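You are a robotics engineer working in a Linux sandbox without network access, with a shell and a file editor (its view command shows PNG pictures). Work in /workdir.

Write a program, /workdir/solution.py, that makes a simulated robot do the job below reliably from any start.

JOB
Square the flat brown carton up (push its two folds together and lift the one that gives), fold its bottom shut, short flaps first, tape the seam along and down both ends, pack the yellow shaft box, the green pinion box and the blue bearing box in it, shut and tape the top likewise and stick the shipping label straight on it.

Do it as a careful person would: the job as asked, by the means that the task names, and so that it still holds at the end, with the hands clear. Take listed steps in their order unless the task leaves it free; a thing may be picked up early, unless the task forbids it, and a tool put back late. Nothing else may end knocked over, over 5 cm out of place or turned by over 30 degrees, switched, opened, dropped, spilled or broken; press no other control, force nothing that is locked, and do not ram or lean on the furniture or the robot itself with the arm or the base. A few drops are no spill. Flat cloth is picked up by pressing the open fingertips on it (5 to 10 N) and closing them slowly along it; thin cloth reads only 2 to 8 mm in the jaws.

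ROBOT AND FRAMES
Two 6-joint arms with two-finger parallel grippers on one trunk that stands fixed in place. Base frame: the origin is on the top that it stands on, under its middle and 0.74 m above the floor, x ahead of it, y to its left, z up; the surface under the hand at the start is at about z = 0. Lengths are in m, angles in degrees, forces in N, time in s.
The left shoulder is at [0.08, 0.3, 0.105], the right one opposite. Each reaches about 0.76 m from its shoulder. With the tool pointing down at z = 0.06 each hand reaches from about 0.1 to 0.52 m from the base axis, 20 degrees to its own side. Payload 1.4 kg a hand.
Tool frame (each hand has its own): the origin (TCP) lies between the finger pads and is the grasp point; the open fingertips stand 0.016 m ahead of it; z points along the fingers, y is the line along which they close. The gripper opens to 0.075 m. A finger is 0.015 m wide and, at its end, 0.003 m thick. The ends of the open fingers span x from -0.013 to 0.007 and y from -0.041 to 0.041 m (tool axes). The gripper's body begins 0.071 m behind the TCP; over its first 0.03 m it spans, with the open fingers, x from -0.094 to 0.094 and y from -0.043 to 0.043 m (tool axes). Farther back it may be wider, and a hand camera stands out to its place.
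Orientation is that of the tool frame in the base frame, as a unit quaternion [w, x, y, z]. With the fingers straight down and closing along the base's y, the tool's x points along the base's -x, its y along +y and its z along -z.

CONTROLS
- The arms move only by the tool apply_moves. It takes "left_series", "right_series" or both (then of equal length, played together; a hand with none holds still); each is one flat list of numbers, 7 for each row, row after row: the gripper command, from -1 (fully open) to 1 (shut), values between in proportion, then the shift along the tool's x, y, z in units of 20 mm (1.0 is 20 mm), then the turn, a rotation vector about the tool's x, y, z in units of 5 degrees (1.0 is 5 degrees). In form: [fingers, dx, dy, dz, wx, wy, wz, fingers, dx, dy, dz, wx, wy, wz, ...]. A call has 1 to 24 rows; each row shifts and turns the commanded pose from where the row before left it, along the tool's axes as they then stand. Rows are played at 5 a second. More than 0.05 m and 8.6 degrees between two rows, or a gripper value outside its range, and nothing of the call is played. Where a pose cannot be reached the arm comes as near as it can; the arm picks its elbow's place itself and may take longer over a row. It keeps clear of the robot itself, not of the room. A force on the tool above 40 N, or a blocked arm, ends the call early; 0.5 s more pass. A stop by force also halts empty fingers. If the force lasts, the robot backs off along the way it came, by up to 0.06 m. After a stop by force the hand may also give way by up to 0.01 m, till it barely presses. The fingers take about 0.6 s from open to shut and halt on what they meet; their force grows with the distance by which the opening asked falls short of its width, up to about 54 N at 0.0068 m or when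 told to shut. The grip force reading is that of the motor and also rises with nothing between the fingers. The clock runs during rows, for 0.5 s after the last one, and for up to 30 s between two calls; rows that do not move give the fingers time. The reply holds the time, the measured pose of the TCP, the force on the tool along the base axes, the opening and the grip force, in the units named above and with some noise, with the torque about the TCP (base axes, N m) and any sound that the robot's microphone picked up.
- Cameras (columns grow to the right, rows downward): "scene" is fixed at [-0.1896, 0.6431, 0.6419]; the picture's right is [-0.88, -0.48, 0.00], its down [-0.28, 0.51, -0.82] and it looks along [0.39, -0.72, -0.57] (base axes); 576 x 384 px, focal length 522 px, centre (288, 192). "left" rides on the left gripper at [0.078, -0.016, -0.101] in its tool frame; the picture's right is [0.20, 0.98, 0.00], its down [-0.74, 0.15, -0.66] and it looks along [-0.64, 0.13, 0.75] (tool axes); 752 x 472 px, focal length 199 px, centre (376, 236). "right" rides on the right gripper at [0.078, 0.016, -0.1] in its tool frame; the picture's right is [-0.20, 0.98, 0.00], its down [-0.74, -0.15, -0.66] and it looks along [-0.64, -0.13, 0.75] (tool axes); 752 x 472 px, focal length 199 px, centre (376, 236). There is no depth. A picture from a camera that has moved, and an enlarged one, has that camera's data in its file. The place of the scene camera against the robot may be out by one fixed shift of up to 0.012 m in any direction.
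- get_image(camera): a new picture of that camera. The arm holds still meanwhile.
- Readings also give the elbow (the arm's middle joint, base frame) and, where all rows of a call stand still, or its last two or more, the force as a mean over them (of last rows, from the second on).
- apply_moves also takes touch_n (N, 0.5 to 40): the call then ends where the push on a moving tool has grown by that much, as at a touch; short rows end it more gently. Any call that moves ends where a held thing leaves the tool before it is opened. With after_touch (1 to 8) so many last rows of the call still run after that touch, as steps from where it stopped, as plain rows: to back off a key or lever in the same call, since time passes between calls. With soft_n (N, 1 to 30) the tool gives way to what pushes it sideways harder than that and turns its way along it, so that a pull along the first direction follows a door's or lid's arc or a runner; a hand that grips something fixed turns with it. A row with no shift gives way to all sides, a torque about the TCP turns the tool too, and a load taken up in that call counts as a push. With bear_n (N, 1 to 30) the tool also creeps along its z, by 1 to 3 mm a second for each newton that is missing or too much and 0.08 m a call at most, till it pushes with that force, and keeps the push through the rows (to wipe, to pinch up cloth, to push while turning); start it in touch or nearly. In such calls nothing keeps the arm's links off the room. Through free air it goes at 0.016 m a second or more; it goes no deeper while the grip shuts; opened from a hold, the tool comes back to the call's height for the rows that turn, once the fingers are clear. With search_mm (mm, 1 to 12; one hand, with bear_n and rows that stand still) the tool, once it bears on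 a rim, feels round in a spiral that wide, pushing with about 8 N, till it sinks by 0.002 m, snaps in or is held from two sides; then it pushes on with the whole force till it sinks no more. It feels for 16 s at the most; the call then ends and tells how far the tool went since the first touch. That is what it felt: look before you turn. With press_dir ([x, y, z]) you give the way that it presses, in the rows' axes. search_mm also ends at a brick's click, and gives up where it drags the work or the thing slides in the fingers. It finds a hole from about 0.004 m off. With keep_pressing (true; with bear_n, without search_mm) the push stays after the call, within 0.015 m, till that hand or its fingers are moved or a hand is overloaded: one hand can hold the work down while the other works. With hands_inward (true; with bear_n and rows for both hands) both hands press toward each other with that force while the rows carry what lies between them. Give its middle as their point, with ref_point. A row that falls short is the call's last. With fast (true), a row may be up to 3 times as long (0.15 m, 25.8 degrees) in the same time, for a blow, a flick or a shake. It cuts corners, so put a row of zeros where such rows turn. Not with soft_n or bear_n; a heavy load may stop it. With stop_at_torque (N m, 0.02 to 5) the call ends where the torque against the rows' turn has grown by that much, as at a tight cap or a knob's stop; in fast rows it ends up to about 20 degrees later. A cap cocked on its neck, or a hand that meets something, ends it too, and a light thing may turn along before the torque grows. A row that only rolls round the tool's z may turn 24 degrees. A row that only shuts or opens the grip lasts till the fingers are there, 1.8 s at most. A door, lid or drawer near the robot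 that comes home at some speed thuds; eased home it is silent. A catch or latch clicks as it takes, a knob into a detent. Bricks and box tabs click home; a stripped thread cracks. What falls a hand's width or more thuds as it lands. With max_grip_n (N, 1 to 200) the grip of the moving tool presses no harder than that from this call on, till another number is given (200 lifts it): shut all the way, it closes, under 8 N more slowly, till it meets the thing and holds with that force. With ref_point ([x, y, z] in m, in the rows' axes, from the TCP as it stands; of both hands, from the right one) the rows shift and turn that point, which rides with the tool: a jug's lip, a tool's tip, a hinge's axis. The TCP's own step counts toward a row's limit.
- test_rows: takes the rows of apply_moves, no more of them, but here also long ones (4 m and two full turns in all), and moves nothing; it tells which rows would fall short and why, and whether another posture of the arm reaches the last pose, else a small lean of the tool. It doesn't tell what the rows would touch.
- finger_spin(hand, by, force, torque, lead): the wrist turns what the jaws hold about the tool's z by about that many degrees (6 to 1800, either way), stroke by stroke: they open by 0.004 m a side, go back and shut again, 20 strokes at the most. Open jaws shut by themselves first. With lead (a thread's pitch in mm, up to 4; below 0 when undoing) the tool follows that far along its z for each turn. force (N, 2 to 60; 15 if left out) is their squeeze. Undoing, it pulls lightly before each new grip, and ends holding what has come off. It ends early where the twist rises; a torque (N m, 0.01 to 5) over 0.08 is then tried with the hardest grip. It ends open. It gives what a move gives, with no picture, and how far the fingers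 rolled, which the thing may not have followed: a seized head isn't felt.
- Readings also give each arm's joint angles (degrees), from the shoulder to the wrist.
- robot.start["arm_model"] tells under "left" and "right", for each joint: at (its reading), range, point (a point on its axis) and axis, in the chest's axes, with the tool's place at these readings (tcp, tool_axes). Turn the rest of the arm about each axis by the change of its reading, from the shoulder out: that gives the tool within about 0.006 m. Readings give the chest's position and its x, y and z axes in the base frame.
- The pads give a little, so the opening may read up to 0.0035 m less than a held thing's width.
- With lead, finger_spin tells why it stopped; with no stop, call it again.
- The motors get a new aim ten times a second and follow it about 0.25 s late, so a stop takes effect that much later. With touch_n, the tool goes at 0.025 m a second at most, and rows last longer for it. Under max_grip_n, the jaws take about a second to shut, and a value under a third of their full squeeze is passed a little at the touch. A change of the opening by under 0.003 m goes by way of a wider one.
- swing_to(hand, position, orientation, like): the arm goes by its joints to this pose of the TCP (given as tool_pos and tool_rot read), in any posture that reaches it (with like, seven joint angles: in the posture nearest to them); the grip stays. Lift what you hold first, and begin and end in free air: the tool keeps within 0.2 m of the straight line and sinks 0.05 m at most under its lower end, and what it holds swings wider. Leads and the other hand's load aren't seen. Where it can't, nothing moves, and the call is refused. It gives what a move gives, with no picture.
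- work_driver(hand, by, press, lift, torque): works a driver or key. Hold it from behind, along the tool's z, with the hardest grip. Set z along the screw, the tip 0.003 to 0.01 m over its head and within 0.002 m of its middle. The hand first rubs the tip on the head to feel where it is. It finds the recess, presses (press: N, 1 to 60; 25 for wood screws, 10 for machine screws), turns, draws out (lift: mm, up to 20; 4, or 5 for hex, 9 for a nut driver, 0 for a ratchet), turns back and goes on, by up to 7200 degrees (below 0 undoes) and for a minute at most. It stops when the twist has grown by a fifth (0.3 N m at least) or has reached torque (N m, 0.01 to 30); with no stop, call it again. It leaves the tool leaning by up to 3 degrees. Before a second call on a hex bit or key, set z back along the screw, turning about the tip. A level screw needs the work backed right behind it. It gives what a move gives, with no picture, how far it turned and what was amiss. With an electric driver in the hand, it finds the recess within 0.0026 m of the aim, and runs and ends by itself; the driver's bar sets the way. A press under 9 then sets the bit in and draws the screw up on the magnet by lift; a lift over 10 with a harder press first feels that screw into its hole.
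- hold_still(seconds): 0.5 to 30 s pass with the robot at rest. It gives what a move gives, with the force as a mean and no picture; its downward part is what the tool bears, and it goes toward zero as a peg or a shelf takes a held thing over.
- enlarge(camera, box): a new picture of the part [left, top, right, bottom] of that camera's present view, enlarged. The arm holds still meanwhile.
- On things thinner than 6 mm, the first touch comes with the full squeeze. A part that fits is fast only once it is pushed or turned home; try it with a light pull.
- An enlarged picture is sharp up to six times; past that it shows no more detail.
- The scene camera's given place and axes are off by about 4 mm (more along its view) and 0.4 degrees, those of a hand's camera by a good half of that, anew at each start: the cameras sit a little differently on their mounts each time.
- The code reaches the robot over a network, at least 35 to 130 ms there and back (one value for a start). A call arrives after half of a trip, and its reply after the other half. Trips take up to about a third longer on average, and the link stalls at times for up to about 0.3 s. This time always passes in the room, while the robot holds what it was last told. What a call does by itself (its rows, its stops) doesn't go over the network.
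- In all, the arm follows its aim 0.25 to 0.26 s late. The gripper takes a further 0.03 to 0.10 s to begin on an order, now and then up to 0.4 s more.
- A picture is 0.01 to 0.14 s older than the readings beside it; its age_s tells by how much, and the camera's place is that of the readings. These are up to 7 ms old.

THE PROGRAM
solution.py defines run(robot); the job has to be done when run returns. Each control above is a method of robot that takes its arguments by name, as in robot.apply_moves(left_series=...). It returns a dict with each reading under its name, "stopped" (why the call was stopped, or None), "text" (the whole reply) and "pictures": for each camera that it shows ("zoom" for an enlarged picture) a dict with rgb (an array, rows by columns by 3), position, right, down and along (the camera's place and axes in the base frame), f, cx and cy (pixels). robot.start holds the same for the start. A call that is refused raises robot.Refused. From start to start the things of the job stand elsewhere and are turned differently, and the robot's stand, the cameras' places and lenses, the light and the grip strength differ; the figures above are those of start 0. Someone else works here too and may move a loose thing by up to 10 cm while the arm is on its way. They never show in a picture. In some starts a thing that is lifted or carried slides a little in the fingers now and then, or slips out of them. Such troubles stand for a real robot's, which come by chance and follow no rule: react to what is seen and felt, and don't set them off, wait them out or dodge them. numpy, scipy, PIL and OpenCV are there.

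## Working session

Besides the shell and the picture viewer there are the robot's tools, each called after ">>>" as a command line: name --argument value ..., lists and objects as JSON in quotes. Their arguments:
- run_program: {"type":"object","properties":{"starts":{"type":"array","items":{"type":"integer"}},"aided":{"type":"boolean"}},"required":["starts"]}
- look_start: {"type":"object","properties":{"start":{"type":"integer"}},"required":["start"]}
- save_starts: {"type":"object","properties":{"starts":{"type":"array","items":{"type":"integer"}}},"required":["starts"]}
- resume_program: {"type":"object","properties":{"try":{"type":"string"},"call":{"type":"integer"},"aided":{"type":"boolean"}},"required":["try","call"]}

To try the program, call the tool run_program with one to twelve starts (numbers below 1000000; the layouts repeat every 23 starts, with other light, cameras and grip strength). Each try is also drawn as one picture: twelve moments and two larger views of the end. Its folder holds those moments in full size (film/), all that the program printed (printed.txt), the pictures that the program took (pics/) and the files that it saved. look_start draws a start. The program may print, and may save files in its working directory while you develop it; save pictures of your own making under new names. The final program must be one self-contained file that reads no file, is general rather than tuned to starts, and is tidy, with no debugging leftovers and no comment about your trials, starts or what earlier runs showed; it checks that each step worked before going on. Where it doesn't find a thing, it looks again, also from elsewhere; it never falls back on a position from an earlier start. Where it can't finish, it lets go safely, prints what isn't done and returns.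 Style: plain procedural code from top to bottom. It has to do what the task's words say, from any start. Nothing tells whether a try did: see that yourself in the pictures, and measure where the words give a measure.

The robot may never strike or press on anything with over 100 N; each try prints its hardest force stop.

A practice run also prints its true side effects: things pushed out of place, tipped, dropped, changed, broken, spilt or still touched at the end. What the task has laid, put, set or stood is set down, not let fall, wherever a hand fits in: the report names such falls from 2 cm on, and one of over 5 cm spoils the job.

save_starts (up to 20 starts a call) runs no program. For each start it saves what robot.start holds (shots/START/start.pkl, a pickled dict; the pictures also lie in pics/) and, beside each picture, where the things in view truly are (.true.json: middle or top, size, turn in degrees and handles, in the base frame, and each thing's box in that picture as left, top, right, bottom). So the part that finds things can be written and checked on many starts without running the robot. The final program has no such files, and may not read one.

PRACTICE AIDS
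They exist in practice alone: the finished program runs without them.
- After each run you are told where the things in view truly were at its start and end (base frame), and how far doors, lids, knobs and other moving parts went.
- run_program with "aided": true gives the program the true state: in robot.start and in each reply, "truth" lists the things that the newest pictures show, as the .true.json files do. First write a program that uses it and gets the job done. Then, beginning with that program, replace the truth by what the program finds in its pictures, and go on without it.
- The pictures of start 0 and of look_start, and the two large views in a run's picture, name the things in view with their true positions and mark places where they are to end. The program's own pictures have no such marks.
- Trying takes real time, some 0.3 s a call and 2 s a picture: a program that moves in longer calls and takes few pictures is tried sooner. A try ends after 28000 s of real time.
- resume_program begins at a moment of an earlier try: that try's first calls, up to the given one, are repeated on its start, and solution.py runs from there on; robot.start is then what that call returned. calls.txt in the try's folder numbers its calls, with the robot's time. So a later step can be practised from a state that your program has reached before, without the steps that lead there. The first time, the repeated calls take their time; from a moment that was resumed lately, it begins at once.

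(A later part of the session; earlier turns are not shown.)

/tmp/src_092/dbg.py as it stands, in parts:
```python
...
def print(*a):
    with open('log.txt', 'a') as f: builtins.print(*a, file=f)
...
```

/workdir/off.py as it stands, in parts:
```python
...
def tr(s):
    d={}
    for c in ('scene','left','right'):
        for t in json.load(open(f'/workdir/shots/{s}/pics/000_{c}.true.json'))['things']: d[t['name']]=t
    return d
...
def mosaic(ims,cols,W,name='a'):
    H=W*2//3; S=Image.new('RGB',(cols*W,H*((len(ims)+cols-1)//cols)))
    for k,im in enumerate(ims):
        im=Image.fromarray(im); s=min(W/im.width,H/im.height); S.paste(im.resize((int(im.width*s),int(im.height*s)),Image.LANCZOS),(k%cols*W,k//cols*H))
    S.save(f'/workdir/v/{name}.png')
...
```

View /workdir/v/ends093.png

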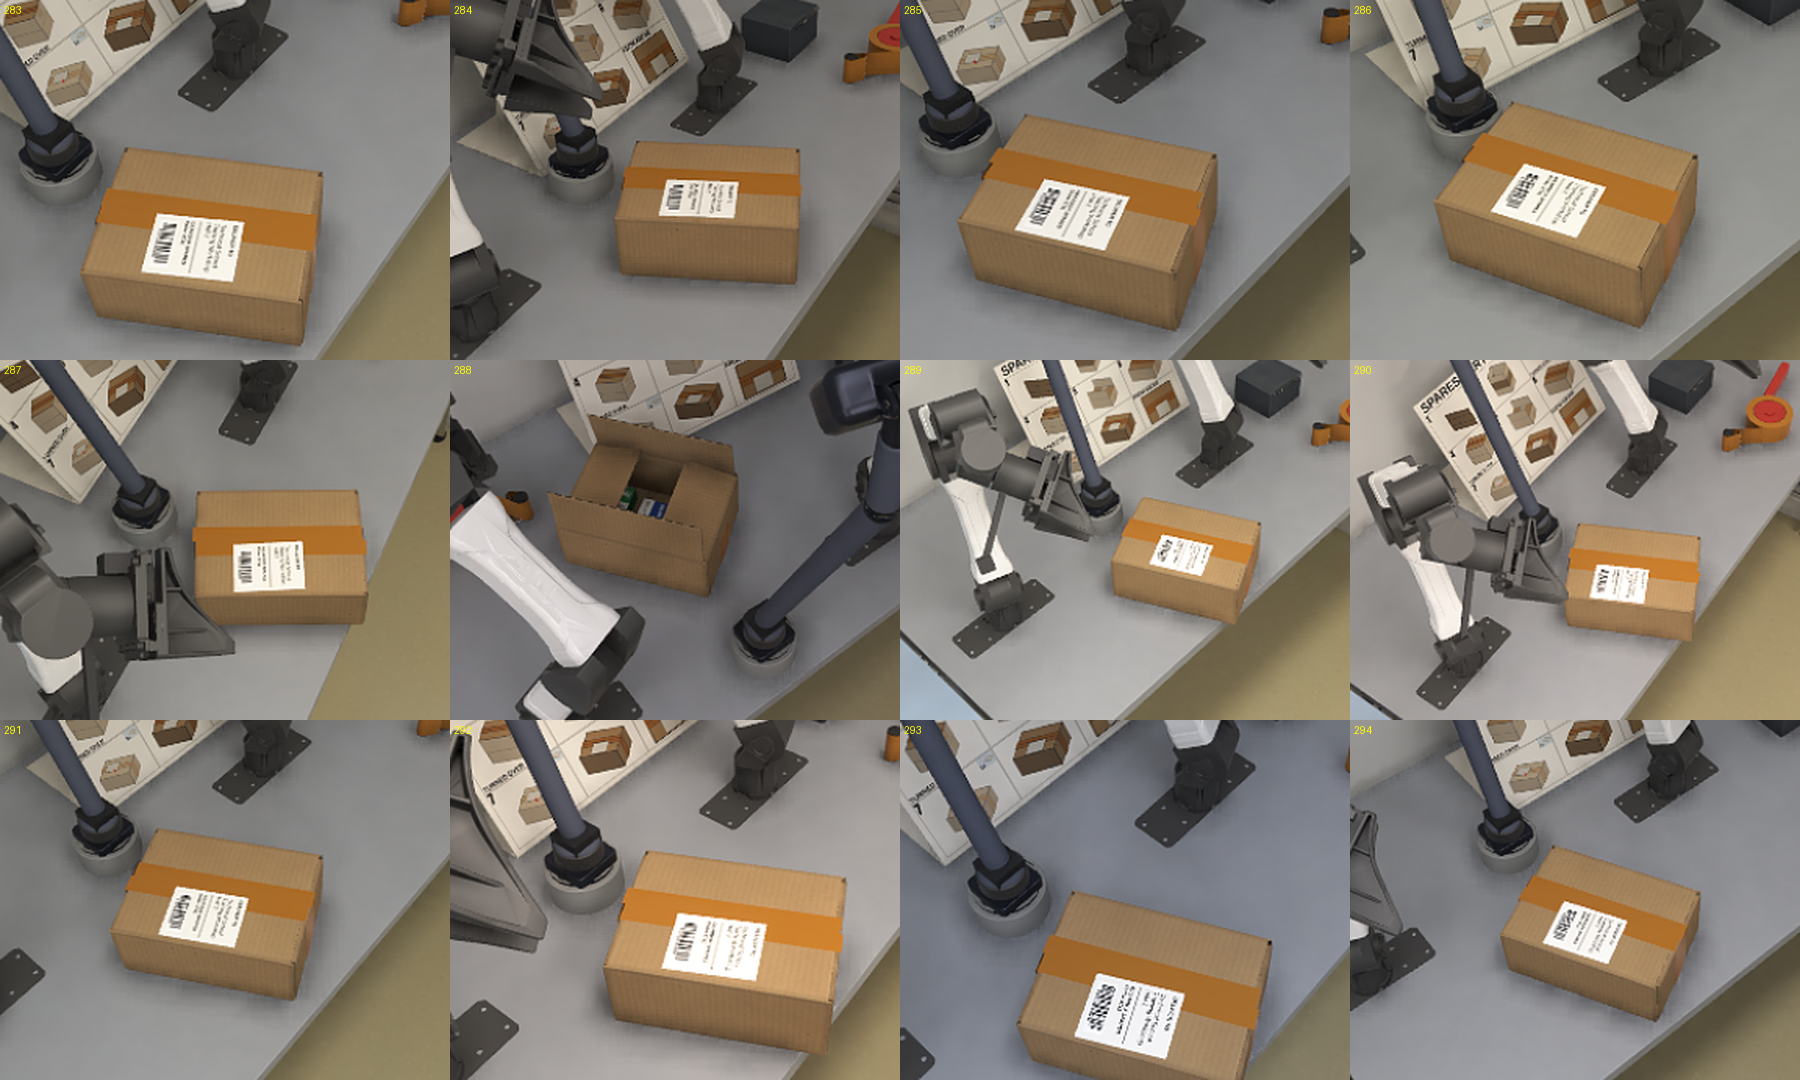

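```bash
cd /workdir; cat src/carton.py; grep -n "def fold_shut" -A28 src/*.py; sed -n 258,380p src/motion.py
```

```text
# ---------------------------------------------------------------- handling the carton

CARTON = {"K": None, "corner": 2.0, "bottom": [0.0] * 4, "top": [0.0] * 4}
END = {"bottom": -1, "top": 1}
WORK, SEAM_HEADING = np.array([0.25, 0.0, 0.0]), 25.0
TAPER, HOLDER = "left", "right"     # As the gun lies, only the left hand can draw it along the seam away from the robot.


def carton_at(**changes):
    return carton_blocks(**{**CARTON, **changes})


def set_carton(**changes):
    CARTON.update(changes)
    WORLD["carton"] = carton_at()


def upper_end():
    return "top" if CARTON["K"][2, 2] > 0 else "bottom"


def on_table(K, height=0.0, **changes):
    lowest = min(T[2, 3] - np.abs(T[2, :3]) @ half for T, half in carton_at(K=K, **changes))
    return shifted(K, (height - lowest) * Z)


def facing(K, long):
    """Which of the two long or the two short walls is on each hand's side."""
    k = int(long)
    if (K @ carton_walls(90)[k][0])[1, 0] < 0:
        k += 2
    return {"left": k, "right": (k + 2) % 4}


def squeeze_plan(goal, lift):
    """Both hands' poses before, on and after two walls. To lift, the fingers stand steeply: only their ends have grip."""
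    K = CARTON["K"]
    share = np.clip(np.arange(-2, 9) / 6, 0, 1)
    path = np.array([K, K] + [on_table(blend(K, goal, s), lift) for s in share[2:-2]] + [goal, goal])
    tilts = np.linspace(-1, 1, 9) * (32 if lift else 72)
    toward, first, last = grid(np.arange(0, 360, 10), tilts, tilts)
    apart = np.outer([0.025] + [0] * 9 + [0.025], Z)
    holds = touching(apart, pointing(toward[:, None], first[:, None] + np.outer(last - first, share), 0), -Z, 0.06)
    room = np.array([0, 0.07, 0.036]) - 0.03 * np.abs(np.column_stack([0 * toward, cos(toward), sin(toward)]))
    handy = sum(T[2, :3] * max(0, 0.12 - T[2, 3]) + T[0, :3] * max(0, 0.3 - T[0, 3]) * (lift > 0) for T in (K, goal))
    options, outward = {}, {}
    for hand, k in facing(path[5], abs(path[5, 1, 1]) > abs(path[5, 1, 0])).items():
        wall = carton_walls(CARTON["corner"])[k][0]
        spots = pose(X * CARD / 2 + np.clip(handy @ wall[:3, :3], -room, room), frame(X, Y))
        options[hand], outward[hand] = path @ wall @ spots[:, None] @ holds, (path @ wall)[:, :3, 0]
    extra = (0.3 if lift else 0.8) * sin(toward) ** 4 + (first / 90) ** 4 + (last / 90) ** 4 + ((last - first) / 80) ** 2
    return best_pair(options, 0.06, [carton_at(K=T) for T in path], dict.fromkeys(SIDE, extra)), outward


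def carry(goal):
    """Take the carton between both hands and slide it to another pose, or lift it if it is to be tipped."""
    goal = on_table(goal)
    lift = 0.015 if goal[2, :3] @ CARTON["K"][2, :3] < 0.9 else 0.0
    tracks, outward = squeeze_plan(goal, lift)
    for hand in SIDE:
        GRIP[hand] = 0.06
        travel(hand, tracks[hand][0])
    carton_stayed()
    pressed = {hand: [pressing(hand, shifted(T, -0.004 * out), (at(T, TIP), -6 * out)) for T, out in zip(tracks[hand], outward[hand])]
               for hand in SIDE}
    move({hand: [tracks[hand][1], pressed[hand][1]] for hand in SIDE}, 0.06)
    sh("squeeze")  # DBG
    move({hand: pressed[hand][2:6] for hand in SIDE}, 0.06, 22)
    sh("half")  # DBG
    move({hand: pressed[hand][6:-1] for hand in SIDE}, 0.06, 22)
    sh("carried")  # DBG
    move({hand: tracks[hand][-2:] for hand in SIDE}, 0.06)
    set_carton(K=goal)


def level_pose(yaw):
    """The carton the same way up as it is, in the work place and with its length along a heading."""
    K = CARTON["K"]
    return pose(WORK, rot(Z, yaw + 180 * round((bearing(K[:3, 0]) - yaw) / 180)) @ rot(X, 0 if K[2, 2] > 0 else 180))


def bring(goal, within=0.015):
    """Carry the carton to a pose, until it is seen to stand there."""
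    for _ in range(4):
        before = CARTON["K"]
        distance, angle = gap(before, on_table(goal))
        if distance < within and angle < 400 * within:
            return
        try:
            carry(goal)
        except NoRoom:
            carry(shifted(goal, 0.02 * X))
        see_carton((before, CARTON["corner"]))
        sh("brought", [])  # DBG
        if CARTON["K"][2, :3] @ goal[2, :3] < 0.9:
            break
    raise Trouble("the carton did not go where it should")


def turn_over(*poses):
    """Bring the carton to one pose after the other, from the one that has the same side up as it has now."""
    first = np.argmax([K[2, :3] @ CARTON["K"][2, :3] for K in poses])
    bring(poses[first])
    for before, K in zip(poses[first:], poses[first + 1:]):
        try:
            bring(K)
        except NoRoom:
            bring(shifted(before, 0.02 * X), 0.01)
            bring(K)


def hinge_frame(k):
    """An upper flap's hinge: x outward, z along the open flap."""
    end, (T, _, height) = upper_end(), carton_walls(CARTON["corner"])[k]
    return CARTON["K"] @ T @ pose(END[end] * height / 2 * Z, rot(X, 0 if end == "top" else 180))


def flaps_at(angles):
    """The carton's blocks when some of the upper flaps, given by number, stand at other angles."""
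    end = upper_end()
    return carton_at(**{end: [angles.get(k, now) for k, now in enumerate(CARTON[end])]})


def flap_options(hinge, angles):
    """Ways to bend a flap with shut fingers: poses before it and on it, their cost, and the forces needed."""
    askew, tilt, raising, roll = grid(np.arange(-90, 91, 10), np.arange(20, 61, 5), (0, 15), np.arange(-45, 46, 15))
    F = hinge @ pose(R=rot(Y, -angles))
    F[0] = F[0] @ pose(0.025 * X)
    axes = pointing((bearing(-hinge[:3, 0]) + askew)[:, None], tilt[:, None] - np.outer(raising, angles / 135), roll[:, None])
    pushes = -np.interp(angles, (0, 30, 90), (1, 4, 4.5))[:, None] * F[:, :3, 0]
    return touching((F @ [CARD / 2, 0, 0.072, 1])[:, :3], axes, -F[:, :3, 0], 0.0), (askew / 100) ** 2 + (roll / 100) ** 2, pushes


def sweep(first, last, count=10):
    return np.array([first, *np.linspace(first, last, count)])


def approach(tracks):
    for hand, track in tracks.items():
        GRIP[hand] = 0.0
        travel(hand, track[0])


def bend(tracks, pushes, seconds):
    if move({hand: [pressing(hand, T, (at(T, TIP), push)) for T, push in zip(track, pushes[hand])][1:] for hand, track in tracks.items()}, 0.08):
        raise Trouble("a hand met something at the flaps")
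    pause(seconds)
    sh("bent")  # DBG


def push_flap(hand, k, angles):
    """Bend one flap and let it spring back."""
    ways, cost, push = flap_options(hinge_frame(k), angles)
    track = best_option(hand, ways, 0.0, [flaps_at({k: a}) for a in angles], [body_now(OTHER[hand])] * len(angles), cost)
    approach({hand: track})
    bend({hand: track}, {hand: push}, 3)
    go(hand, track[-2:0:-1])


def crease_short_flaps():
    """Bend both in so far that they spring back to level.

    Over the packed boxes the far one can't go that far. It is held down until a long flap leans over it."""
    flaps, side = facing(CARTON["K"], False), facing(CARTON["K"], True)[HOLDER]
    packed = upper_end() == "top"
    angles = {TAPER: sweep(0, 133 if packed else 148), HOLDER: sweep(0, 148)}
    options, extra, pushes = {}, {}, {}
    for hand in SIDE:
        options[hand], extra[hand], pushes[hand] = flap_options(hinge_frame(flaps[hand]) @ pose(0.025 * packed * Y), angles[hand])
    if packed:
        extra[TAPER] = extra[TAPER] + awkwardness(TAPER, options[TAPER][:, -1:], 0.0, [flaps_at({side: 50, flaps[TAPER]: 140})])
    tracks = best_pair(options, 0.0, [flaps_at({flaps[TAPER]: a, flaps[HOLDER]: b}) for a, b in zip(angles[TAPER], angles[HOLDER])], extra)
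    approach(tracks)
    carton_stayed()
    bend(tracks, pushes, 4)
    if packed:
        low = tracks[TAPER][-1]
        move({HOLDER: tracks[HOLDER][-2:3:-1], TAPER: [pressing(TAPER, low, (at(low, TIP), -9 * Z))] * 6}, 0.12)
        set_carton(top=[{flaps[TAPER]: 133, flaps[HOLDER]: 88}.get(k, 0) for k in range(4)])
        sh("held")  # DBG
        push_flap(HOLDER, side, sweep(0, 50, 4))
        tracks = {TAPER: np.array([*tracks[TAPER], low])}
    move({hand: track[-2:3:-1] for hand, track in tracks.items()}, 0.12)
    sh("free")  # DBG
    set_carton(**{upper_end(): [28 * (packed and k == side) if k % 2 else 88 for k in range(4)]})


def crease_long_flaps():
    """Bend both down flat; they spring back half way.

    One that already leans in goes first. It then holds the short flaps and the carton down for the other one."""
    flaps = facing(CARTON["K"], True)
    now = {hand: CARTON[upper_end()][k] for hand, k in flaps.items()}
    angles = {hand: sweep(min(now[hand], 25), 90, 7) for hand in SIDE}
    second, first = sorted(SIDE, key=now.get)
    if now[first] > now[second] + 10:
        angles = {first: np.append(angles[first], [90] * 7), second: np.insert(angles[second], 1, [angles[second][0]] * 7)}
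    options, extra, pushes = {}, {}, {}
    for hand in SIDE:
        options[hand], extra[hand], pushes[hand] = flap_options(hinge_frame(flaps[hand]), angles[hand])
        pushes[hand][-1] *= 1.5
    pushes[first][8:-1] *= 2.3
    tracks = best_pair(options, 0.0, [flaps_at({flaps["left"]: a, flaps["right"]: b}) for a, b in zip(angles["left"], angles["right"])], extra)
    approach(tracks)
    carton_stayed()
    bend(tracks, pushes, 4)
    move({first: tracks[first][6:1:-1], second: tracks[second][-2:-7:-1]}, 0.12)
    sh("free")  # DBG
    set_carton(**{upper_end(): [88, 50, 88, 50]})
src/tape.py:284:def fold_shut():
src/tape.py-285-    """Short flaps first, then the long ones, which stay half up until they are taped."""
src/tape.py-286-    for _ in range(5):
src/tape.py-287-        flaps = CARTON[upper_end()]
src/tape.py-288-        if min(flaps[0::2]) < 70 and max(flaps[1::2]) < 40:
src/tape.py-289-            bring(level_pose(SEAM_HEADING if upper_end() == "top" else 90))
src/tape.py-290-            crease_short_flaps()
src/tape.py-291-        elif min(flaps[1::2]) < 40:
src/tape.py-292-            bring(level_pose(SEAM_HEADING) if upper_end() == "top" else taping_pose())
src/tape.py-293-            crease_long_flaps()
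src/tape.py-294-        else:
src/tape.py-295-            return
src/tape.py-296-        see_carton()
src/tape.py-297-        mark("flaps")  # DBG
src/tape.py-298-    raise Trouble("the flaps do not stay down")
def joint_line(a, b, step):
    return np.linspace(a, b, 2 + int(np.linalg.norm((b - a) * JOINT_WEIGHT) / step))


def plan(hand, target, berth, wanted=0.025):
    """Joint angles that lead to a target and keep clear of everything, as far as the two ends themselves do.

    Walls are supposed just beyond the work. A heavy load may tip in the fingers, so it passes high over the label."""
    gripper, other = gripper_balls(hand), body_now(OTHER[hand]) + (0, 0, 0, berth)
    ends = np.array([inverse(hand, AIM[hand])[0], target])
    widest = max(0.68, np.abs(arm_balls(hand, ends, gripper)[..., 1]).max()) + 0.08
    blocks = things() + [block(pose(SIDE[hand] * (widest + 0.5) * Y), (3, 1, 3)), block(pose(-0.78 * X), (1, 3, 3))]
    droop = (0, 0, 3 * wanted * bool(WEIGHT[hand]), 0)

    def room(q):
        balls = arm_balls(hand, q, gripper)
        return np.stack([off_blocks(balls[:, :-3], blocks), off_blocks(balls[:, :len(gripper)] - droop, WORLD.get(LABEL, [])),
                         off_table(balls), off_balls(balls, other), off_itself(hand, balls)], -1)

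    def free(q):
        away = np.linalg.norm((q[:, None] - ends) * JOINT_WEIGHT, axis=-1)
        needed = np.minimum(wanted, np.min(at_ends - 0.004 + 0.0007 * away[..., None], 1))
        back, margin = inverse(hand, forward(hand, q)[0])
        return np.all(room(q) >= needed, -1) & (np.abs(back - q).max(-1) < 1) & (margin > np.minimum(1, away.min(1) - 3))

    at_ends = room(ends)
    random, (low, high) = np.random.default_rng(0), joint_limits(hand)
    for count, spread in ((0, 0), (100, 15), (200, 30), (400, 55)):
        samples = ends[0] + random.random((count, 1)) * (ends[1] - ends[0]) + random.normal(0, spread, (count, 6))
        lifted = [inverse(hand, shifted(T, d))[0] for T in forward(hand, ends)[0] for d in (0.05 * Z, 0.12 * Z, -0.05 * T[:3, 2])]
        samples = np.clip(np.vstack([samples, lifted]), low + 3, high - 3)
        nodes = np.vstack([ends, samples[free(samples)]])
        cost = np.linalg.norm((nodes[:, None] - nodes) * JOINT_WEIGHT, axis=-1) + 8
        tried = set()
        for _ in range(30 + 2 * count):
            before = dijkstra(cost, indices=1, return_predecessors=True)[1]
            if before[0] < 0:
                break
            path = [0]
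            while path[-1] != 1:
                path.append(before[path[-1]])
            for a, b in zip(path, path[1:]):
                if (a, b) not in tried and not free(joint_line(nodes[a], nodes[b], 3.0)).all():
                    cost[a, b] = cost[b, a] = 0
                    break
                tried.add((a, b))
            else:
                return nodes[path]
    if wanted > 0.01:
        return plan(hand, target, berth / 2, 0.008)
    raise Trouble(f"the {hand} arm finds no free way")


def allowed(hand, poses):
    """Whether the robot would take the hand through some poses; it keeps a wide berth round the arm's foot."""
    there = forward(hand, np.linspace(*inverse(hand, [AIM[hand], poses[0]])[0], 10))[0]
    told = [TOLD[hand]] + [as_read(hand, T) for T in (*there[1:], *poses[1:])]
    rows = [v for A, B in zip(told, told[1:]) for v in row(hand, A, B)]
    return not re.search(r"row (9|\d\d)", STATE["robot"].test_rows(**{hand + "_series": rows})["text"])


def settle(hand):
    """In free air a light hand is where it was told to be; if it seems not to be, the reckoning has strayed."""
    distance, angle = gap(tool(hand), AIM[hand])
    if distance < 0.011 and angle < 2.4:
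        return False
    print(f"   settle {hand} {distance:.3f} {angle:.1f}")  # DBG
    if not swing(hand, tool(hand)):
        set_aim(hand, tool(hand))
    return True


def travel(hand, goal):
    """Move a hand through free air to a pose or to joint angles; gently if it holds something."""
    target = inverse(hand, reachable(hand, goal))[0] if np.shape(goal) == (4, 4) else np.asarray(goal, float)
    loaded = len(LOAD[hand]) > 0
    stride = (0.026, 5.5) if WEIGHT[hand] else (0.04, 7.6) if loaded else (0.06, 13.0)
    strayed = False
    for berth in (0.0, 0.02, 0.05):
        strayed = settle(hand) or strayed
        corners = plan(hand, target, berth)
        poses = []
        for a, b in zip(corners, corners[1:]):
            fine = forward(hand, np.linspace(a, b, 11))[0]
            steps = np.array([gap(A, B) for A, B in zip(fine, fine[1:])]) / stride
            rows = int(np.ceil(max(10 * steps.max(), np.abs(b - a).max() / 14, 0.1)))
            poses += list(forward(hand, np.linspace(a, b, rows + 1)[1:])[0])
        if not play({hand: poses}, fast=not loaded):
            if strayed and settle(hand):
                go(hand, poses[-1])
            return
        strayed = True
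    raise Trouble(f"the {hand} arm met something on its way")


def raised(hand, T, height):
    """A pose so much higher, with the fingers leaning outward as far as the reach asks for."""
    across = heading(bearing(T[:3, 3] - arm_base(hand)) - 90)
    lean, yaw = grid(np.arange(0, 61, 2), np.arange(-40, 41, 5))
    options = pose(T[:3, 3] + height * Z, rot(across, lean) @ rot(Z, yaw) @ T[:3, :3])
    return options[np.argmax(np.minimum(inverse(hand, options)[1], 7) - (lean + 3 * np.abs(yaw)) / 100)]


def mirrored(hand, q):
    """A posture of the left arm, or its like for the right one."""
    return np.multiply(q, (SIDE[hand], 1, 1, 1, SIDE[hand], SIDE[hand]))


def rest_pose(hand):
    """High beside the work place, with the camera looking at it."""
    return mirrored(hand, (20, -25, 75, 80, -50, -100))


def draw_back():
    """Stop pressing, and take the empty hands off whatever they may touch."""
    move({hand: tool(hand) for hand in SIDE}, 0.08)
    for hand in SIDE:
        if not len(LOAD[hand]) and off_blocks(body_now(hand)[:-14], things() + [block(pose(), (3, 3, 0))]) < 0.02:
            go(hand, raised(hand, AIM[hand] @ pose(-0.025 * Z), 0.02), 0.08)


# ---------------------------------------------------------------- choosing how to hold the hand
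```

```bash
cd /workdir; ls runs/093_start288/pics | grep png | tail -22; cat off.py; cat /tmp/b.py; sed -n 380,470p src/motion.py
```

```text
431_left.png
435_left.png
440_scene.png
448_left.png
453_scene.png
461_left.png
466_scene.png
473_left.png
476_scene.png
488_left.png
489_right.png
490_scene.png
493_scene.png
505_left.png
506_right.png
507_scene.png
514_left.png
515_right.png
516_scene.png
523_left.png
524_right.png
525_scene.png
# offline helpers
import json,glob,pickle,sys,os
from PIL import Image
for f in open('/workdir/parts.txt').read().split(): exec(open('/workdir/'+f).read())
np.set_printoptions(precision=4,suppress=True,linewidth=200)
def load(path):
    path=sorted(glob.glob('/workdir/'+path))[0].rsplit('.',1)[0]
    d=json.load(open(path+'.json')); d['rgb']=np.array(Image.open(path+'.png').convert('RGB')); d['pose']=camera_pose(dict(d,camera='scene')); return d
def tp(p, head=0, tilt=0, roll=0):
    return pose(p, rot(Z, head) @ rot(Y, 180 - tilt) @ rot(Z, -roll))
def save(im,name='a'): Image.fromarray(im).save(f'/workdir/v/{name}.png')
STATE['labels']=[]
def fake(ql=None,qr=None):
    """offline robot state"""
    r={'clock':0}
    for h,q in (('left',ql),('right',qr)):
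        T=forward(h,rest_pose(h) if q is None else q)[0]; x,y,z,w=Rotation.from_matrix(T[:3,:3]).as_quat()
        r[h+'_tool_pos']=T[:3,3]; r[h+'_tool_rot']=[w,x,y,z]; r[h+'_width']=0.0; carrying(h); set_aim(h,T); GRIP[h]=0.075
    STATE['reply']=r
def cam(eye,look=(0.22,0,0.12),f=700,W=480,H=400):
    z=unit(np.subtract(look,eye)); R=frame(z,-Z if abs(z[2])<0.99 else -X); return dict(pose=pose(eye,R),f=f,cx=W/2,cy=H/2,W=W,H=H)
def render(c,balls,blocks):
    W,H=c['W'],c['H']; d=unit(rays(c,np.stack(np.meshgrid(np.arange(W),np.arange(H)),-1))); e=c['pose'][:3,3]
    t=np.where(d[...,2]<0,-e[2]/np.minimum(d[...,2],-1e-6),9); P=e+d*t[...,None]
    im=np.zeros((H,W,3))+(150+20*((np.floor(P[...,0]*10)+np.floor(P[...,1]*10))%2))[...,None]; dep=t.copy(); light=unit([0.3,-0.5,0.8])
    for T,h in blocks:
        o=at(inv(T),e); dd=d@T[:3,:3]; dd=np.where(np.abs(dd)<1e-9,1e-9,dd); t1=(-h-o)/dd; t2=(h-o)/dd; lo=np.minimum(t1,t2); tn=lo.max(-1); ok=(tn<np.maximum(t1,t2).min(-1))&(tn<dep)&(tn>0)
        s=0.55+0.45*np.abs(T[:3,:3].T@light)[lo.argmax(-1)]; im[ok]=s[ok][:,None]*[220,160,90]; dep[ok]=tn[ok]
    for B,col in zip(balls,([90,120,255],[90,220,120],[255,80,80],[200,200,200])):
        for b in B:
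            u,v=project(c,b[:3]); r=b[3]*c['f']/max(0.05,np.linalg.norm(b[:3]-e))*1.4+2; sl=np.s_[max(0,int(v-r)):max(0,int(v+r)),max(0,int(u-r)):max(0,int(u+r))]
            m=d[sl]@(b[:3]-e); disc=m**2-np.sum((b[:3]-e)**2)+b[3]**2; tn=m-np.sqrt(np.maximum(disc,0)); ok=(disc>0)&(tn<dep[sl])
            n=(e+d[sl]*tn[...,None]-b[:3])/b[3]; im[sl][ok]=(0.6+0.4*(n@light))[ok][:,None]*col; dep[sl][ok]=tn[ok]
    return im.clip(0,255).astype(np.uint8)
def body(hand,T,w=0.0,load=np.zeros((0,4))):
    return arm_balls(hand,inverse(hand,T)[0],np.vstack([finger_balls(w),palm_balls(hand),load]))
def tr(s):
    d={}
    for c in ('scene','left','right'):
        for t in json.load(open(f'/workdir/shots/{s}/pics/000_{c}.true.json'))['things']: d[t['name']]=t
    return d
def restore(run,n):
    S=pickle.load(open(sorted(glob.glob(f'/workdir/runs/{run}*/snaps.pkl'))[-1],'rb')); v=pickle.loads(S[n]); fake()
    for k,x in v.items():
        if k!='n' and k in globals(): globals()[k].update(x)
    r=STATE['reply']
    for h in SIDE:
        T=as_read(h,AIM[h]); x,y,z,w=Rotation.from_matrix(T[:3,:3]).as_quat(); r[h+'_tool_pos']=T[:3,3]; r[h+'_tool_rot']=[w,x,y,z]; r[h+'_width']=GRIP[h]
def recs(run,t0,t1,hand=None):
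    for h,c,A,T,F,M,why in pickle.load(open(sorted(glob.glob(f'/workdir/runs/{run}*/rec.pkl'))[-1],'rb')):
        if t0<=c<=t1 and hand in (None,h): print(h[0],round(c),A[:3,3].round(3),inverse(h,A)[0].round().astype(int),round(inverse(h,A)[1]),(inverse(h,T)[0]-inverse(h,A)[0]).round().astype(int),np.round(F).astype(int),(why or '')[:30])
def pics(run, rgb=True):
    d=sorted(glob.glob(f'/workdir/runs/{run}'))[-1]; P=pickle.load(open(d+'/pics.pkl','rb'))
    fs=sorted(glob.glob(d+'/pics/*.png'),key=lambda f:int(os.path.basename(f).split('_')[0]))[-len(P):]
    for p,f in zip(P,fs):
        j=json.load(open(f[:-3]+'json')); assert np.allclose(j['position'],p['position'],atol=1e-3) and abs(j['f']-p['f'])<1,(f,p['n'])
        p['file']=f
        if rgb: p['rgb']=np.array(Image.open(f).convert('RGB'))
    return P
def mosaic(ims,cols,W,name='a'):
    H=W*2//3; S=Image.new('RGB',(cols*W,H*((len(ims)+cols-1)//cols)))
    for k,im in enumerate(ims):
        im=Image.fromarray(im); s=min(W/im.width,H/im.height); S.paste(im.resize((int(im.width*s),int(im.height*s)),Image.LANCZOS),(k%cols*W,k//cols*H))
    S.save(f'/workdir/v/{name}.png')
class Rb: pass
def session(run):
    """pictures of a run, prepared with no errors known"""
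    s=int(run.split('start')[1]); fake(); r=Rb(); f=glob.glob(f'/workdir/runs/{run}/start.pkl'); r.start=pickle.load(open(f[0] if f else f'/workdir/shots/{s}/start.pkl','rb')); connect(r)
    for h in SIDE: JOINT_ERROR[h]=np.zeros(6); BASE_ERROR[h]=np.zeros(3)
    for c in CAMERA_ERROR: CAMERA_ERROR[c]=pose()
    P=pics(run); again(P); return P
def again(P):
    for p in P:
        STATE['reply']=p['reply']
        for h in SIDE: GRIP[h]=opening(h)
        prepared(p)
def ready(s):
    P=session(f'058_start{s}')
    for k,v in pickle.load(open('/workdir/cal058.pkl','rb'))[s].items(): globals()[k].update(v)
    again(P); T={}
    for p in P: T.update(p['truth'])
    return P,T
SEEN={}
exec('def true_pose'+open('/workdir/src/dbg.py').read().split('def true_pose')[1])
def shots(run):
    """pictures of a run with the errors that it found itself"""
    fake(); S=pickle.load(open(f'/workdir/runs/{run}/snaps.pkl','rb')); v=pickle.loads(S[max(S)])
    for k in ('HOME','EYE','JOINT_ERROR','BASE_ERROR','CAMERA_ERROR','TINT','STATE'): globals()[k].update(v[k])
    P=pics(run)
    for p in P:
        p['snap']=pickle.loads(S[max(k for k in S if k<=p['n'])]); STATE['reply']=p['reply']
        for k in ('GRIP','LOAD'): globals()[k].update(p['snap'][k])
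        prepared(p)
    return P
def recal(P):
    solve_errors(P[:22])
    for p in P: p['pose']=camera_pose(p)
def masked(p):
    im=p['rgb'].copy(); e=p['robot']^(cv2.erode(np.uint8(p['robot']),np.ones((3,3)))>0); im[e]=(255,0,255); return im
def jac(hand,T,point):
    q=inverse(hand,T)[0]; _,(sh,el,wr,ce)=forward(hand,q); ac=heading(q[0]+90)
    axes=np.array([Z,ac,ac,ac,unit(np.cross(ce-wr,ac)),-T[:3,2]]); pts=np.array([arm_base(hand),sh,el,wr,ce,ce]); return np.cross(axes,point-pts)
def forces(run,n,t0,t1):
    restore(run,n); S=seam_frame(); out={}
    for h,c,A,T,F,M,why in pickle.load(open(f'/workdir/runs/{run}/rec.pkl','rb')):
        if t0<=c<=t1:
            gun=h==TAPER; p=(T@inv(STATE['gun hold']))[:3,3] if gun else at(T,TIP)
            tq=np.radians(inverse(h,A)[0]-inverse(h,T)[0])*STIFFNESS; w=np.array([.3,.3,.3,1,1,1])
            f=np.linalg.lstsq(jac(h,T,p)*w[:,None],tq*w,rcond=None)[0]
            out.setdefault(c,[]).append(f"{h[0]} {(1000*at(inv(S),p)).round().astype(int)} f{(f@S[:3,:3]).round(1)} F{(-np.array(F)@S[:3,:3]).round().astype(int)}"+(f" tq{tq.round(1)}" if gun else ''))
    for c,v in out.items(): print(round(c),re.sub(' +',' ',' | '.join(v)))
def unfolded(p,gain=1.3):
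    CARTON.update(p['snap']['CARTON']); S=seam_frame(); end=0.124
    along, across = np.arange(-end - 0.11, end + 0.11, 0.001), np.linspace(-0.09, 0.09, 181)
    below = np.maximum(np.abs(along) - end, 0)
    track = np.stack(np.broadcast_arrays(np.clip(along, -end, end)[:, None], across, -below[:, None]), -1)
    s=sampled(p,at(S,track)); im=np.uint8(np.clip(s['rgb']*gain,0,255)); im[s['seen']==0]//=2; im[[110,358],:15]=255; return im
def final_run(run):
    """pictures of a run of the final program, by file number, with the calibration redone"""
    import shutil
    s=int(run.split('start')[1]); d=f'/workdir/runs/{run}/pics/'; fake(); r=Rb()
    r.start=pickle.load(open(f'/workdir/shots/{s}/start.pkl','rb')); connect(r)
    reply={k:v for k,v in r.start.items() if k!='pictures'}; P={}
    for f in sorted(glob.glob(d+'*.png'),key=lambda f:int(os.path.basename(f).split('_')[0])):
        n,c=os.path.basename(f)[:-4].split('_'); n=int(n)
        if n==0: continue
        p=dict(json.load(open(f[:-3]+'json')),camera=c.replace('zoom','scene'),file=f)
        if c in SIDE:
            T=given_pose(p)@inv(EYE[c]); x,y,z,w=Rotation.from_matrix(T[:3,:3]).as_quat(); reply=dict(reply,**{c+'_tool_pos':T[:3,3],c+'_tool_rot':[w,x,y,z]})
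            if n-1 in P: P[n-1]['reply']=reply
        p['reply']=reply; P[n]=p
    def get(n):
        p=dict(P[n],rgb=np.array(Image.open(P[n]['file']).convert('RGB'))); again([p]); return p
    first=[get(n) for n in list(P)[:22]]; solve_errors(first); again(first); learn_tints(first+[get(list(P)[22])])
    return get
exec(open('/workdir/off.py').read())
get=final_run('091_start280')
STATE.update(pusher='left',labels=[]); WORLD.clear(); WORLD["x"]=[block(pose((0,0.66,0.04)),(0.1,0.1,0.08))]
set_carton(K=on_table(lying_pose() @ pose(-0.03 * X, rot(X, -90)),corner=88),corner=88)
ims=[]
for n,goal in ((213,None),(228,25),(241,25),(259,None),(272,25),(284,None)):
    if goal: set_carton(K=on_table(level_pose(goal)))
    P=[get(n-2),get(n-1)]
    for reach in (0.02,0.15):
        views=carton_views(P,CARTON['K'][:3,3],0.27+reach/2)
        alike,found=match_carton(views,reach,CARTON['K'],CARTON['corner'])
        print(n,reach,round(alike,2),found['K'][:3,3].round(3),round(bearing(found['K'][:3,0])),round(found['corner']))
        if alike>0.87: break
    set_carton(**found); see_flaps(views); print('   ',CARTON['bottom'])
    if n<=228:
        for v in views:
            im=v['rgb'].copy(); ims.append(im.copy()); im[v['colours']&BROWN>0]=(255,128,0); im[v['seen']==0]//=3
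            for h in hulls(v,carton_shape()): cv2.polylines(im,[h],True,(0,0,255),shift=4)
            ims.append(im)
mosaic(ims,4,300)

def touching(point, R, push, width):
    """The tool poses with axes R at which the fingers, coming along push, just touch at a point."""
    balls = finger_balls(width)[:8]
    way = np.einsum("...ji,...j->...i", R, np.broadcast_to(push, R.shape[:-1]))
    ahead = np.max(way @ balls[:, :3].T + balls[:, 3], -1) - way @ TIP
    return placing(point - ahead[..., None] * push, R)


def awkwardness(hand, options, width, blocks=None, others=None, but=("carton",)):
    """For each option (a row of poses) how near it comes to joint limits and to things.

    For each pose there may be blocks that only the fingers are to touch, and the other arm's balls."""
    gripper = np.vstack([finger_balls(width), palm_balls(hand)])
    may_touch = np.maximum(0, 0.028 - 0.25 * (TIP[2] - gripper[:, 2]))
    q, margin = inverse(hand, options)
    margin = np.minimum.reduce([margin, 82 - np.abs(q[..., 4]), 170 - q[..., 2]])
    margin = np.where(np.abs(np.diff(q, axis=1)).max((1, 2), initial=0) > 75, -90, margin.min(1))
    cost = 100 - margin
    best = np.argsort(-margin)[:600]
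    best = best[margin[best] > 0]
    room = np.ones(len(best))
    for k in range(options.shape[1] if len(best) else 0):
        balls = arm_balls(hand, q[best, k], gripper)
        itself = off_itself(hand, balls)
        room = np.minimum.reduce([room, np.where(itself < 0.002, -1, itself), off_blocks(balls[:, :-3], things(*but)) - 0.002])
        balls[:, :len(gripper), 3] -= may_touch
        room = np.minimum.reduce([room, off_blocks(balls[:, :-3], blocks[k] if blocks else []), off_table(balls)])
        if others is not None:
            room = np.minimum(room, off_balls(balls, others[k]))
    cost[best] = np.exp(-margin[best] / 9) + np.exp(-np.maximum(room, -0.03) / 0.009)
    STATE["why"] = margin, dict(zip(best, room))  # DBG
    return cost


def best_option(hand, options, width, blocks=None, others=None, extra=0.0, but=("carton",)):
    cost = awkwardness(hand, options, width, blocks, others, but) + extra
    k = np.argmin(cost)
    print(f"   option {hand} {k} cost {cost[k]:.2f} margin {STATE['why'][0][k]:.0f} room {STATE['why'][1].get(k, 0):.3f}")  # DBG
    if cost[k] > 6:
        raise NoRoom(f"the {hand} hand has no room")
    return options[k]


def best_track(hand, options, width, extra):
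    """For each waypoint which of its optional poses to take, so that the joints move little in between."""
    cost = extra + np.array([awkwardness(hand, poses[:, None], width) for poses in options])
    q = inverse(hand, options)[0]
    total, before = cost[0], []
    for k in range(1, len(options)):
        steps = total[:, None] + np.sum(((q[k - 1, :, None, 3:] - q[k, None, :, 3:]) / 70) ** 2, -1)
        before.append(np.argmin(steps, 0))
        total = np.min(steps, 0) + cost[k]
    picks = [np.argmin(total)]
    for links in reversed(before):
        picks.insert(0, links[picks[0]])
    print(f"   track {hand}", np.array(picks), cost[range(len(picks)), picks].round(1))  # DBG
    if cost[range(len(picks)), picks].max() > 6:
        raise NoRoom(f"the {hand} hand has no room")
    return picks


def best_pair(options, width, blocks, extra, but=("carton",)):
    """One option for each hand, so that the two also keep clear of each other."""
    costs, picks, bodies = {}, {}, {}
    for hand in SIDE:
        cost = awkwardness(hand, options[hand], width, blocks, but=but) + extra[hand]
        order = np.argsort(cost)[:400]
        picks[hand] = np.concatenate([order[:12], order[12:60:4], order[60::16]])
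        costs[hand] = cost[picks[hand]]
        gripper = np.vstack([finger_balls(width)[::2], palm_balls(hand)])
        bodies[hand] = arm_balls(hand, inverse(hand, options[hand][picks[hand]])[0], gripper)[..., :-10, :]
    room = np.array([off_balls(body, bodies["right"]).min(-1) for body in bodies["left"]])
    total = costs["left"][:, None] + costs["right"] + np.exp(-np.maximum(room - 0.008, -0.03) / 0.009)
    i, j = np.unravel_index(np.argmin(total), total.shape)
    print(f"   pair {picks['left'][i]} {picks['right'][j]} cost {costs['left'][i]:.2f} {costs['right'][j]:.2f} room {room[i, j]:.3f}")  # DBG
    if total[i, j] > 8:
        raise NoRoom("the hands have no room")
    return {"left": options["left"][picks["left"][i]], "right": options["right"][picks["right"][j]]}
```

>>> save_starts --starts '[288]'

```text
shots/288: start.pkl, pics/000_scene.true.json, pics/000_right.true.json, pics/000_left.true.json
```

```bash
cd /workdir; cat > /tmp/c.py <<'E'
exec(open('/workdir/off.py').read())
d='/workdir/runs/093_start288/pics/'
mosaic([np.array(Image.open(d+f+'.png').convert('RGB')) for f in ('476_scene','488_left','489_right','490_scene','493_scene','507_scene')],3,560)
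for k,t in tr(288).items(): print(k,{a:b for a,b in t.items() if a in('middle','top','size','turn')})
E
python3 /tmp/c.py | grep -v 'carton '; grep -n "def see_carton" -A45 src/*.py | cut -d- -f3-; grep -n "def see_flaps" -A32 src/*.py | cut -d- -f3-;  grep -n "def carton_stayed" -A18 src/*.py | cut -d- -f3-; sed -n 100,195p src/motion.py
```

```text
yellow shaft box {'size': [0.165, 0.036, 0.034]}
green pinion box {'size': [0.054, 0.054, 0.03]}
blue bearing box {'size': [0.052, 0.052, 0.02]}
shipping label {'size': [0.076, 0.1, 0.0]}
leaflet {'size': [0.42, 0.193, 0.265]}
label feeder {'size': [0.12, 0.118, 0.075]}
red tape gun {'size': [0.307, 0.125, 0.058]}
src/aid.py:11:def see_carton():
    c = true_carton()
    if not c['fresh']: take('scene'); c = true_carton()
    set_carton(K=c['K'], corner=c['corner'], bottom=list(c['bottom']), top=list(c['top']))
def set_gun_at(G):
    PLACE['gun'] = G; WORLD['gun'] = [block(G @ pose([-0.1415,0.0505,0]), (0.307,0.125,0.058))]; STATE.setdefault('gun home', G)
def set_gun(t): set_gun_at(pose(t['centre'], rot(Z, t['yaw'])) @ pose([0.1415,-0.0505,0]))
def see_gun(camera):
    take(camera); t = truth().get('red tape gun')
    if t: set_gun(t)
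    return bool(t)
def survey():
    if 'scene' not in STATE['robot'].start['pictures']:
        for c in ('left','right','scene'): take(c)
    see_carton()
    for n, t in SEEN.items():
        if n in BOXES or n in ('leaflet','label feeder'): put(n, pose(t['centre'], rot(Z, t['yaw'])), t['size'])
    if 'red tape gun' in SEEN: set_gun(SEEN['red tape gun'])
    STATE['taper'] = 'left' if 'gun' not in PLACE or PLACE['gun'][1,3] > 0 else 'right'
    STATE['packer'] = OTHER[STATE['taper']]
def find_boxes():
    hand = STATE['packer']
    if all(n in PLACE for n in BOXES): return
    travel(hand, pose([0.3, 0.25*SIDE[hand], 0.2], pointing(-10*SIDE[hand], 15, 0)))
    for n in BOXES:
        if n not in PLACE: see_box(n, hand)
TABLE = {5: {'left': [0.2, -0.2, 0.1, 5.3, -0.8, -1.8, 0.0214, -0.0003, -0.0082], 'right': [0.3, -0.3, -0.1, 1.5, -0.2, -1.2, 0.0049, -0.002, -0.0053]}, 7: {'left': [0.2, 0.2, -0.3, 0.6, -0.4, 0.8, 0.0003, 0.0006, -0.0025], 'right': [-0.4, -0.0, 0.0, -1.8, 1.8, 0.2, -0.0085, -0.0027, -0.0006]}, 11: {'left': [0.1, 0.0, -0.0, 0.0, -0.8, 1.6, -0.001, 0.003, -0.0021], 'right': [-0.1, -0.1, 0.3, 1.9, 1.1, -0.3, 0.0081, -0.0028, -0.0034]}, 12: {'left': [0.2, -0.1, 0.1, 2.0, -0.3, 1.8, 0.0077, 0.001, -0.004], 'right': [-0.0, 0.1, -0.2, -2.4, -1.0, 0.8, -0.0119, 0.0034, -0.0004]}, 14: {'left': [-0.4, 0.0, 0.0, 2.5, 0.8, -0.1, 0.0094, -0.0002, -0.0043], 'right': [-0.3, -0.3, 0.1, 2.3, 1.7, 1.9, 0.009, -0.0017, -0.0056]}}
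def known_errors(s):
    for h in SIDE:
        told = TOLD[h]; JOINT_ERROR[h], BASE_ERROR[h] = np.array(TABLE[s][h][:6]), np.array(TABLE[s][h][6:]); AIM[h] = as_true(h, told)

src/see.py:263:def see_carton(*others):
    """Look where the carton is: about as it should be, or else at one of some other poses, each with its corner angle."""
    for reach in (0.02, 0.15):
        views = carton_views(overview(), CARTON["K"][:3, 3], 0.27 + reach / 2)
        alike, found = max((match_carton(views, reach, *guess) for guess in ((CARTON["K"], CARTON["corner"]), *others)), key=lambda fit: fit[0])
        dbg_carton(alike, found)  # DBG
        if alike > (0.87 if reach < 0.1 else 0.75):
            set_carton(**found)
            scene = take("scene")
            if abs(CARTON["K"][2, 2]) > 0.9:
                see_flaps(views)
                see_heading(scene)
            STATE["outline"] = carton_outline(scene)
            return
    raise Trouble("the carton can't be made out")


def slots_show(pictures, K):
    """How much darker it is where the slots between the upper flaps of a flat carton would be."""
    x, z = np.meshgrid(np.linspace(-0.055, -0.015, 41), [s * v for s in (1, -1) for v in np.linspace(0.065, 0.125, 10)])
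    depths = [0.0]
    for p in pictures:
        strip = sampled(p, at(K, np.stack([x, 0 * x - 0.006, z], -1)))
        rows = strip["rgb"][strip["seen"].all(1)][..., 0] + 1.0
        depths += list(1 - rows.min(1) / np.median(rows, 1))
    return np.mean(depths)


def find_flat_carton(pictures):
    """Find it by its outline. The fold that rises is the one farther from the slots."""
    for spot in likely_spots(BROWN, 0.01, 0.25, pictures, 0.2 * X, 0.7):
        views = sorted(carton_views(pictures, spot, 0.32), key=lambda view: -np.count_nonzero(view["colours"] & BROWN))[:8]
        set_carton(K=pose(spot, rot(X, -90)))
        rough = max((moved(CARTON["K"], (0, 0, yaw)) for yaw in range(0, 180, 10)), key=lambda K: score(views, carton_shape(K=K)))
        alike, found = match_carton(views, 0.04, rough, 2)
        dbg_carton(alike, found); print("   slots", [slots_show(pictures, moved(found["K"], (0, 0, a))).round(2) for a in (0, 180)])  # DBG
        if alike > 0.7:
            set_carton(K=max((moved(found["K"], (0, 0, yaw)) for yaw in (0, 180)), key=lambda K: slots_show(pictures, K)))
            STATE["outline"] = carton_outline(take("scene"))
            return
    raise Trouble("the flat carton is nowhere to be seen")
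src/see.py:216:def see_flaps(views):
    """Correct the angles of the upper flaps where the outline clearly speaks against them, the worst one first.

    Flaps spring up by themselves but don't go down, so that takes more proof."""
    end, changes = upper_end(), [(k, angle) for k in range(4) for angle in (0, 25, 38, 50)] + [(0, 90), (2, 90)]
    for _ in range(4):
        options = [[angle if i == k else old for i, old in enumerate(CARTON[end])] for k, angle in changes]
        doubts = [1.035 if angle > CARTON[end][k] else 1.012 for k, angle in changes]
        merits = np.divide([score(views, carton_shape(**{end: angles})) for angles in options], doubts)
        if merits.max() < score(views, carton_shape()):
            return
        print("      flaps", CARTON[end], options[merits.argmax()], (100 * merits.max() / score(views, carton_shape()) - 100).round(1))  # DBG
        set_carton(**{end: options[merits.argmax()]})
        set_carton(**match_carton(views, 0.01, CARTON["K"], CARTON["corner"])[1])


def see_heading(scene):
    """From afar, the fixed camera tells better than the hands' cameras how the standing carton is turned.

    That takes a plain background."""
    K = CARTON["K"]
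    alike, found = match_carton(carton_views([scene], K[:3, 3], 0.28), 0.01, K, CARTON["corner"])
    if alike > 0.8 and LEAFLET not in PLACE:
        set_carton(K=moved(K, (0, 0, 0.7 * np.clip(wrap(bearing(found["K"][:3, 0]) - bearing(K[:3, 0])), -7, 7))))
    dbg_carton(alike, CARTON)  # DBG


def carton_outline(scene):
    """Where the fixed camera shows card, and where it could, at and next to the carton."""
    view, = carton_views([scene], CARTON["K"][:3, 3], 0.32)
    near = cv2.dilate(painted(view, carton_shape()), np.ones((25, 25))) > 0
    contents = painted(view, [(at(PLACE[name], cuboid(0, np.add(size, 0.025))), 1) for name, size in BOXES.items()])
    arms = np.vstack([body_now(hand) for hand in SIDE])
src/see.py:253:def carton_stayed():
    """Make sure that the fixed camera shows the carton as it did when that was last looked at."""
    (before, seen_before), (now, seen_now) = STATE["outline"], carton_outline(take("scene"))
    changed = cv2.erode(np.uint8((before ^ now) & seen_before & seen_now), np.ones((3, 3)))
    share = changed.sum() / (1000 + np.count_nonzero((before | now) & seen_before & seen_now))
    print(f"   stayed {share:.3f}", np.count_nonzero((before | now) & seen_before & seen_now)) if share > 0.004 else 0  # DBG
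    if share > 0.04:
        raise Trouble("the carton has been moved")


def see_carton(*others):
    """Look where the carton is: about as it should be, or else at one of some other poses, each with its corner angle."""
    for reach in (0.02, 0.15):
        views = carton_views(overview(), CARTON["K"][:3, 3], 0.27 + reach / 2)
        alike, found = max((match_carton(views, reach, *guess) for guess in ((CARTON["K"], CARTON["corner"]), *others)), key=lambda fit: fit[0])
        dbg_carton(alike, found)  # DBG
        if alike > (0.87 if reach < 0.1 else 0.75):
            set_carton(**found)
            scene = take("scene")
    return as_read(hand, with_load(hand, T))


def set_aim(hand, T):
    AIM[hand], TOLD[hand] = T, command(hand, T)


def swing(hand, T):
    """Tell the hand a pose close by outright; rows only tell it steps from its last pose. Tells whether that worked."""
    told = command(hand, T)
    x, y, z, w = Rotation.from_matrix(told[:3, :3]).as_quat().tolist()
    try:
        reply = STATE["robot"].swing_to(hand=hand, position=told[:3, 3].tolist(), orientation=[w, x, y, z],
                                        like=list(STATE["reply"][hand + "_joint angles"]))
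    except STATE["robot"].Refused as e:  # DBG
        print("   stop: refused", str(e)[:200]); return False  # DBG
    except STATE["robot"].Refused:
        return False
    note(reply)
    set_aim(hand, tool(hand) if reply["stopped"] else T)
    print("   swing", hand, reply["stopped"], np.round(gap(tool(hand), T), 3))  # DBG
    return not reply["stopped"]


def aim_after_stop(hand, path, why):
    """Where the hand is now told to be, after a call was ended early."""
    number, here = re.search(r"row (\d+)", why), tool(hand)
    k = min(int(number.group(1)) if number else len(path), len(path) - 1)
    along = [blend(path[i - 1], path[i], s) for i in range(max(1, k - 2), k + 1) for s in np.linspace(0, 1, 21)]
    if "out of reach" in why:
        short = re.search(hand + r" hand out of reach.*?short by ([\d.]+) m", why)
        if not short:
            return path[k]
        reached = min(along[-21:], key=lambda T: abs(gap(T, path[k])[0] - float(short.group(1))))
        return here if gap(reached, here)[0] < 0.015 + float(short.group(1)) else reached
    nearest = min(along, key=lambda T: np.hypot(*(np.array(gap(T, here)) * (1, 0.001))))
    if "row's line" in why:
        return nearest
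    # Told to stay where it was, a loaded hand has sunk since then, unless it rests on something.
    sunk = [blend(here, with_load(hand, here), s) for s in np.linspace(0, 1, 11)]
    return with_load(hand, min(sunk, key=lambda T: min(gap(T, U)[0] for U in along[::4])), -1)


def get_over(why, paths):
    """Take note of a call that was ended early, and tell whether it is safe to go on all the same.

    An arm that only sags under the gun may count as blocked as its call ends; both hands are then sent to their aims again."""
    aims = dict(AIM)
    for hand in SIDE:
        if hand in paths or "now the measured one" in why:
            set_aim(hand, aim_after_stop(hand, paths.get(hand, [AIM[hand]] * 2), why))
    if "left the tool" in why:
        raise Slipped("it slipped out of the fingers")
    for hand in SIDE:
        # A hand that was pressing has sprung back since it was told to stay, so it is told anew.
        if "blocked" in why and not WEIGHT[hand] and gap(tool(hand), aims[hand])[0] > 0.03:
            swing(hand, tool(hand))
    for hand, path in paths.items():
        if WEIGHT[hand] and f"row {len(path) - 1} ({hand} hand): the arm was blocked;" in why:
            go(OTHER[hand], aims[OTHER[hand]], 0.08)
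            return swing(hand, aims[hand])
    return False


def row(hand, before, after):
    step = inv(before) @ after
    return [float(v) for v in (1 - GRIP[hand] / 0.0375, *(step[:3, 3] / 0.02), *(np.degrees(rotvec(step[:3, :3])) / 5))]


def play(tracks, **options):
    """Play equally long lists of poses, one pose a row. Returns why it stopped early, or None."""
    if any(WEIGHT[hand] for hand in tracks):
        options["fast"] = True      # These rows put up with more sag under the gun than plain ones.
    count = len(next(iter(tracks.values())))
    size = int(np.ceil(count / np.ceil(count / 24)))
    for first in range(0, count, size):
        series, paths = {}, {}
        for hand, poses in tracks.items():
            paths[hand] = [AIM[hand]] + [reachable(hand, T) for T in poses[first:first + size]]
            rows = []
            for T in paths[hand][1:]:
                T = command(hand, T)
                stride = np.max(np.array(gap(TOLD[hand], T)) / (0.049, 8.5)) / (3 if options.get("fast") else 1)
                T = blend(TOLD[hand], T, 1 / stride) if stride > 1 else T
                rows += row(hand, TOLD[hand], T)
                TOLD[hand] = T
            series[hand + "_series"], AIM[hand] = rows, paths[hand][-1]
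        reply = note(STATE["robot"].apply_moves(**series, **options))
        why = reply["stopped"] or "\n".join(re.findall(r"\w+ hand out of reach.*", reply["text"]))
        if why and "as was asked" not in why: print("   stop:", why)  # DBG
        if why and not get_over(why, paths):
            return why
    return None


def move(goals, speed=0.15, turn=35.0, **options):
```

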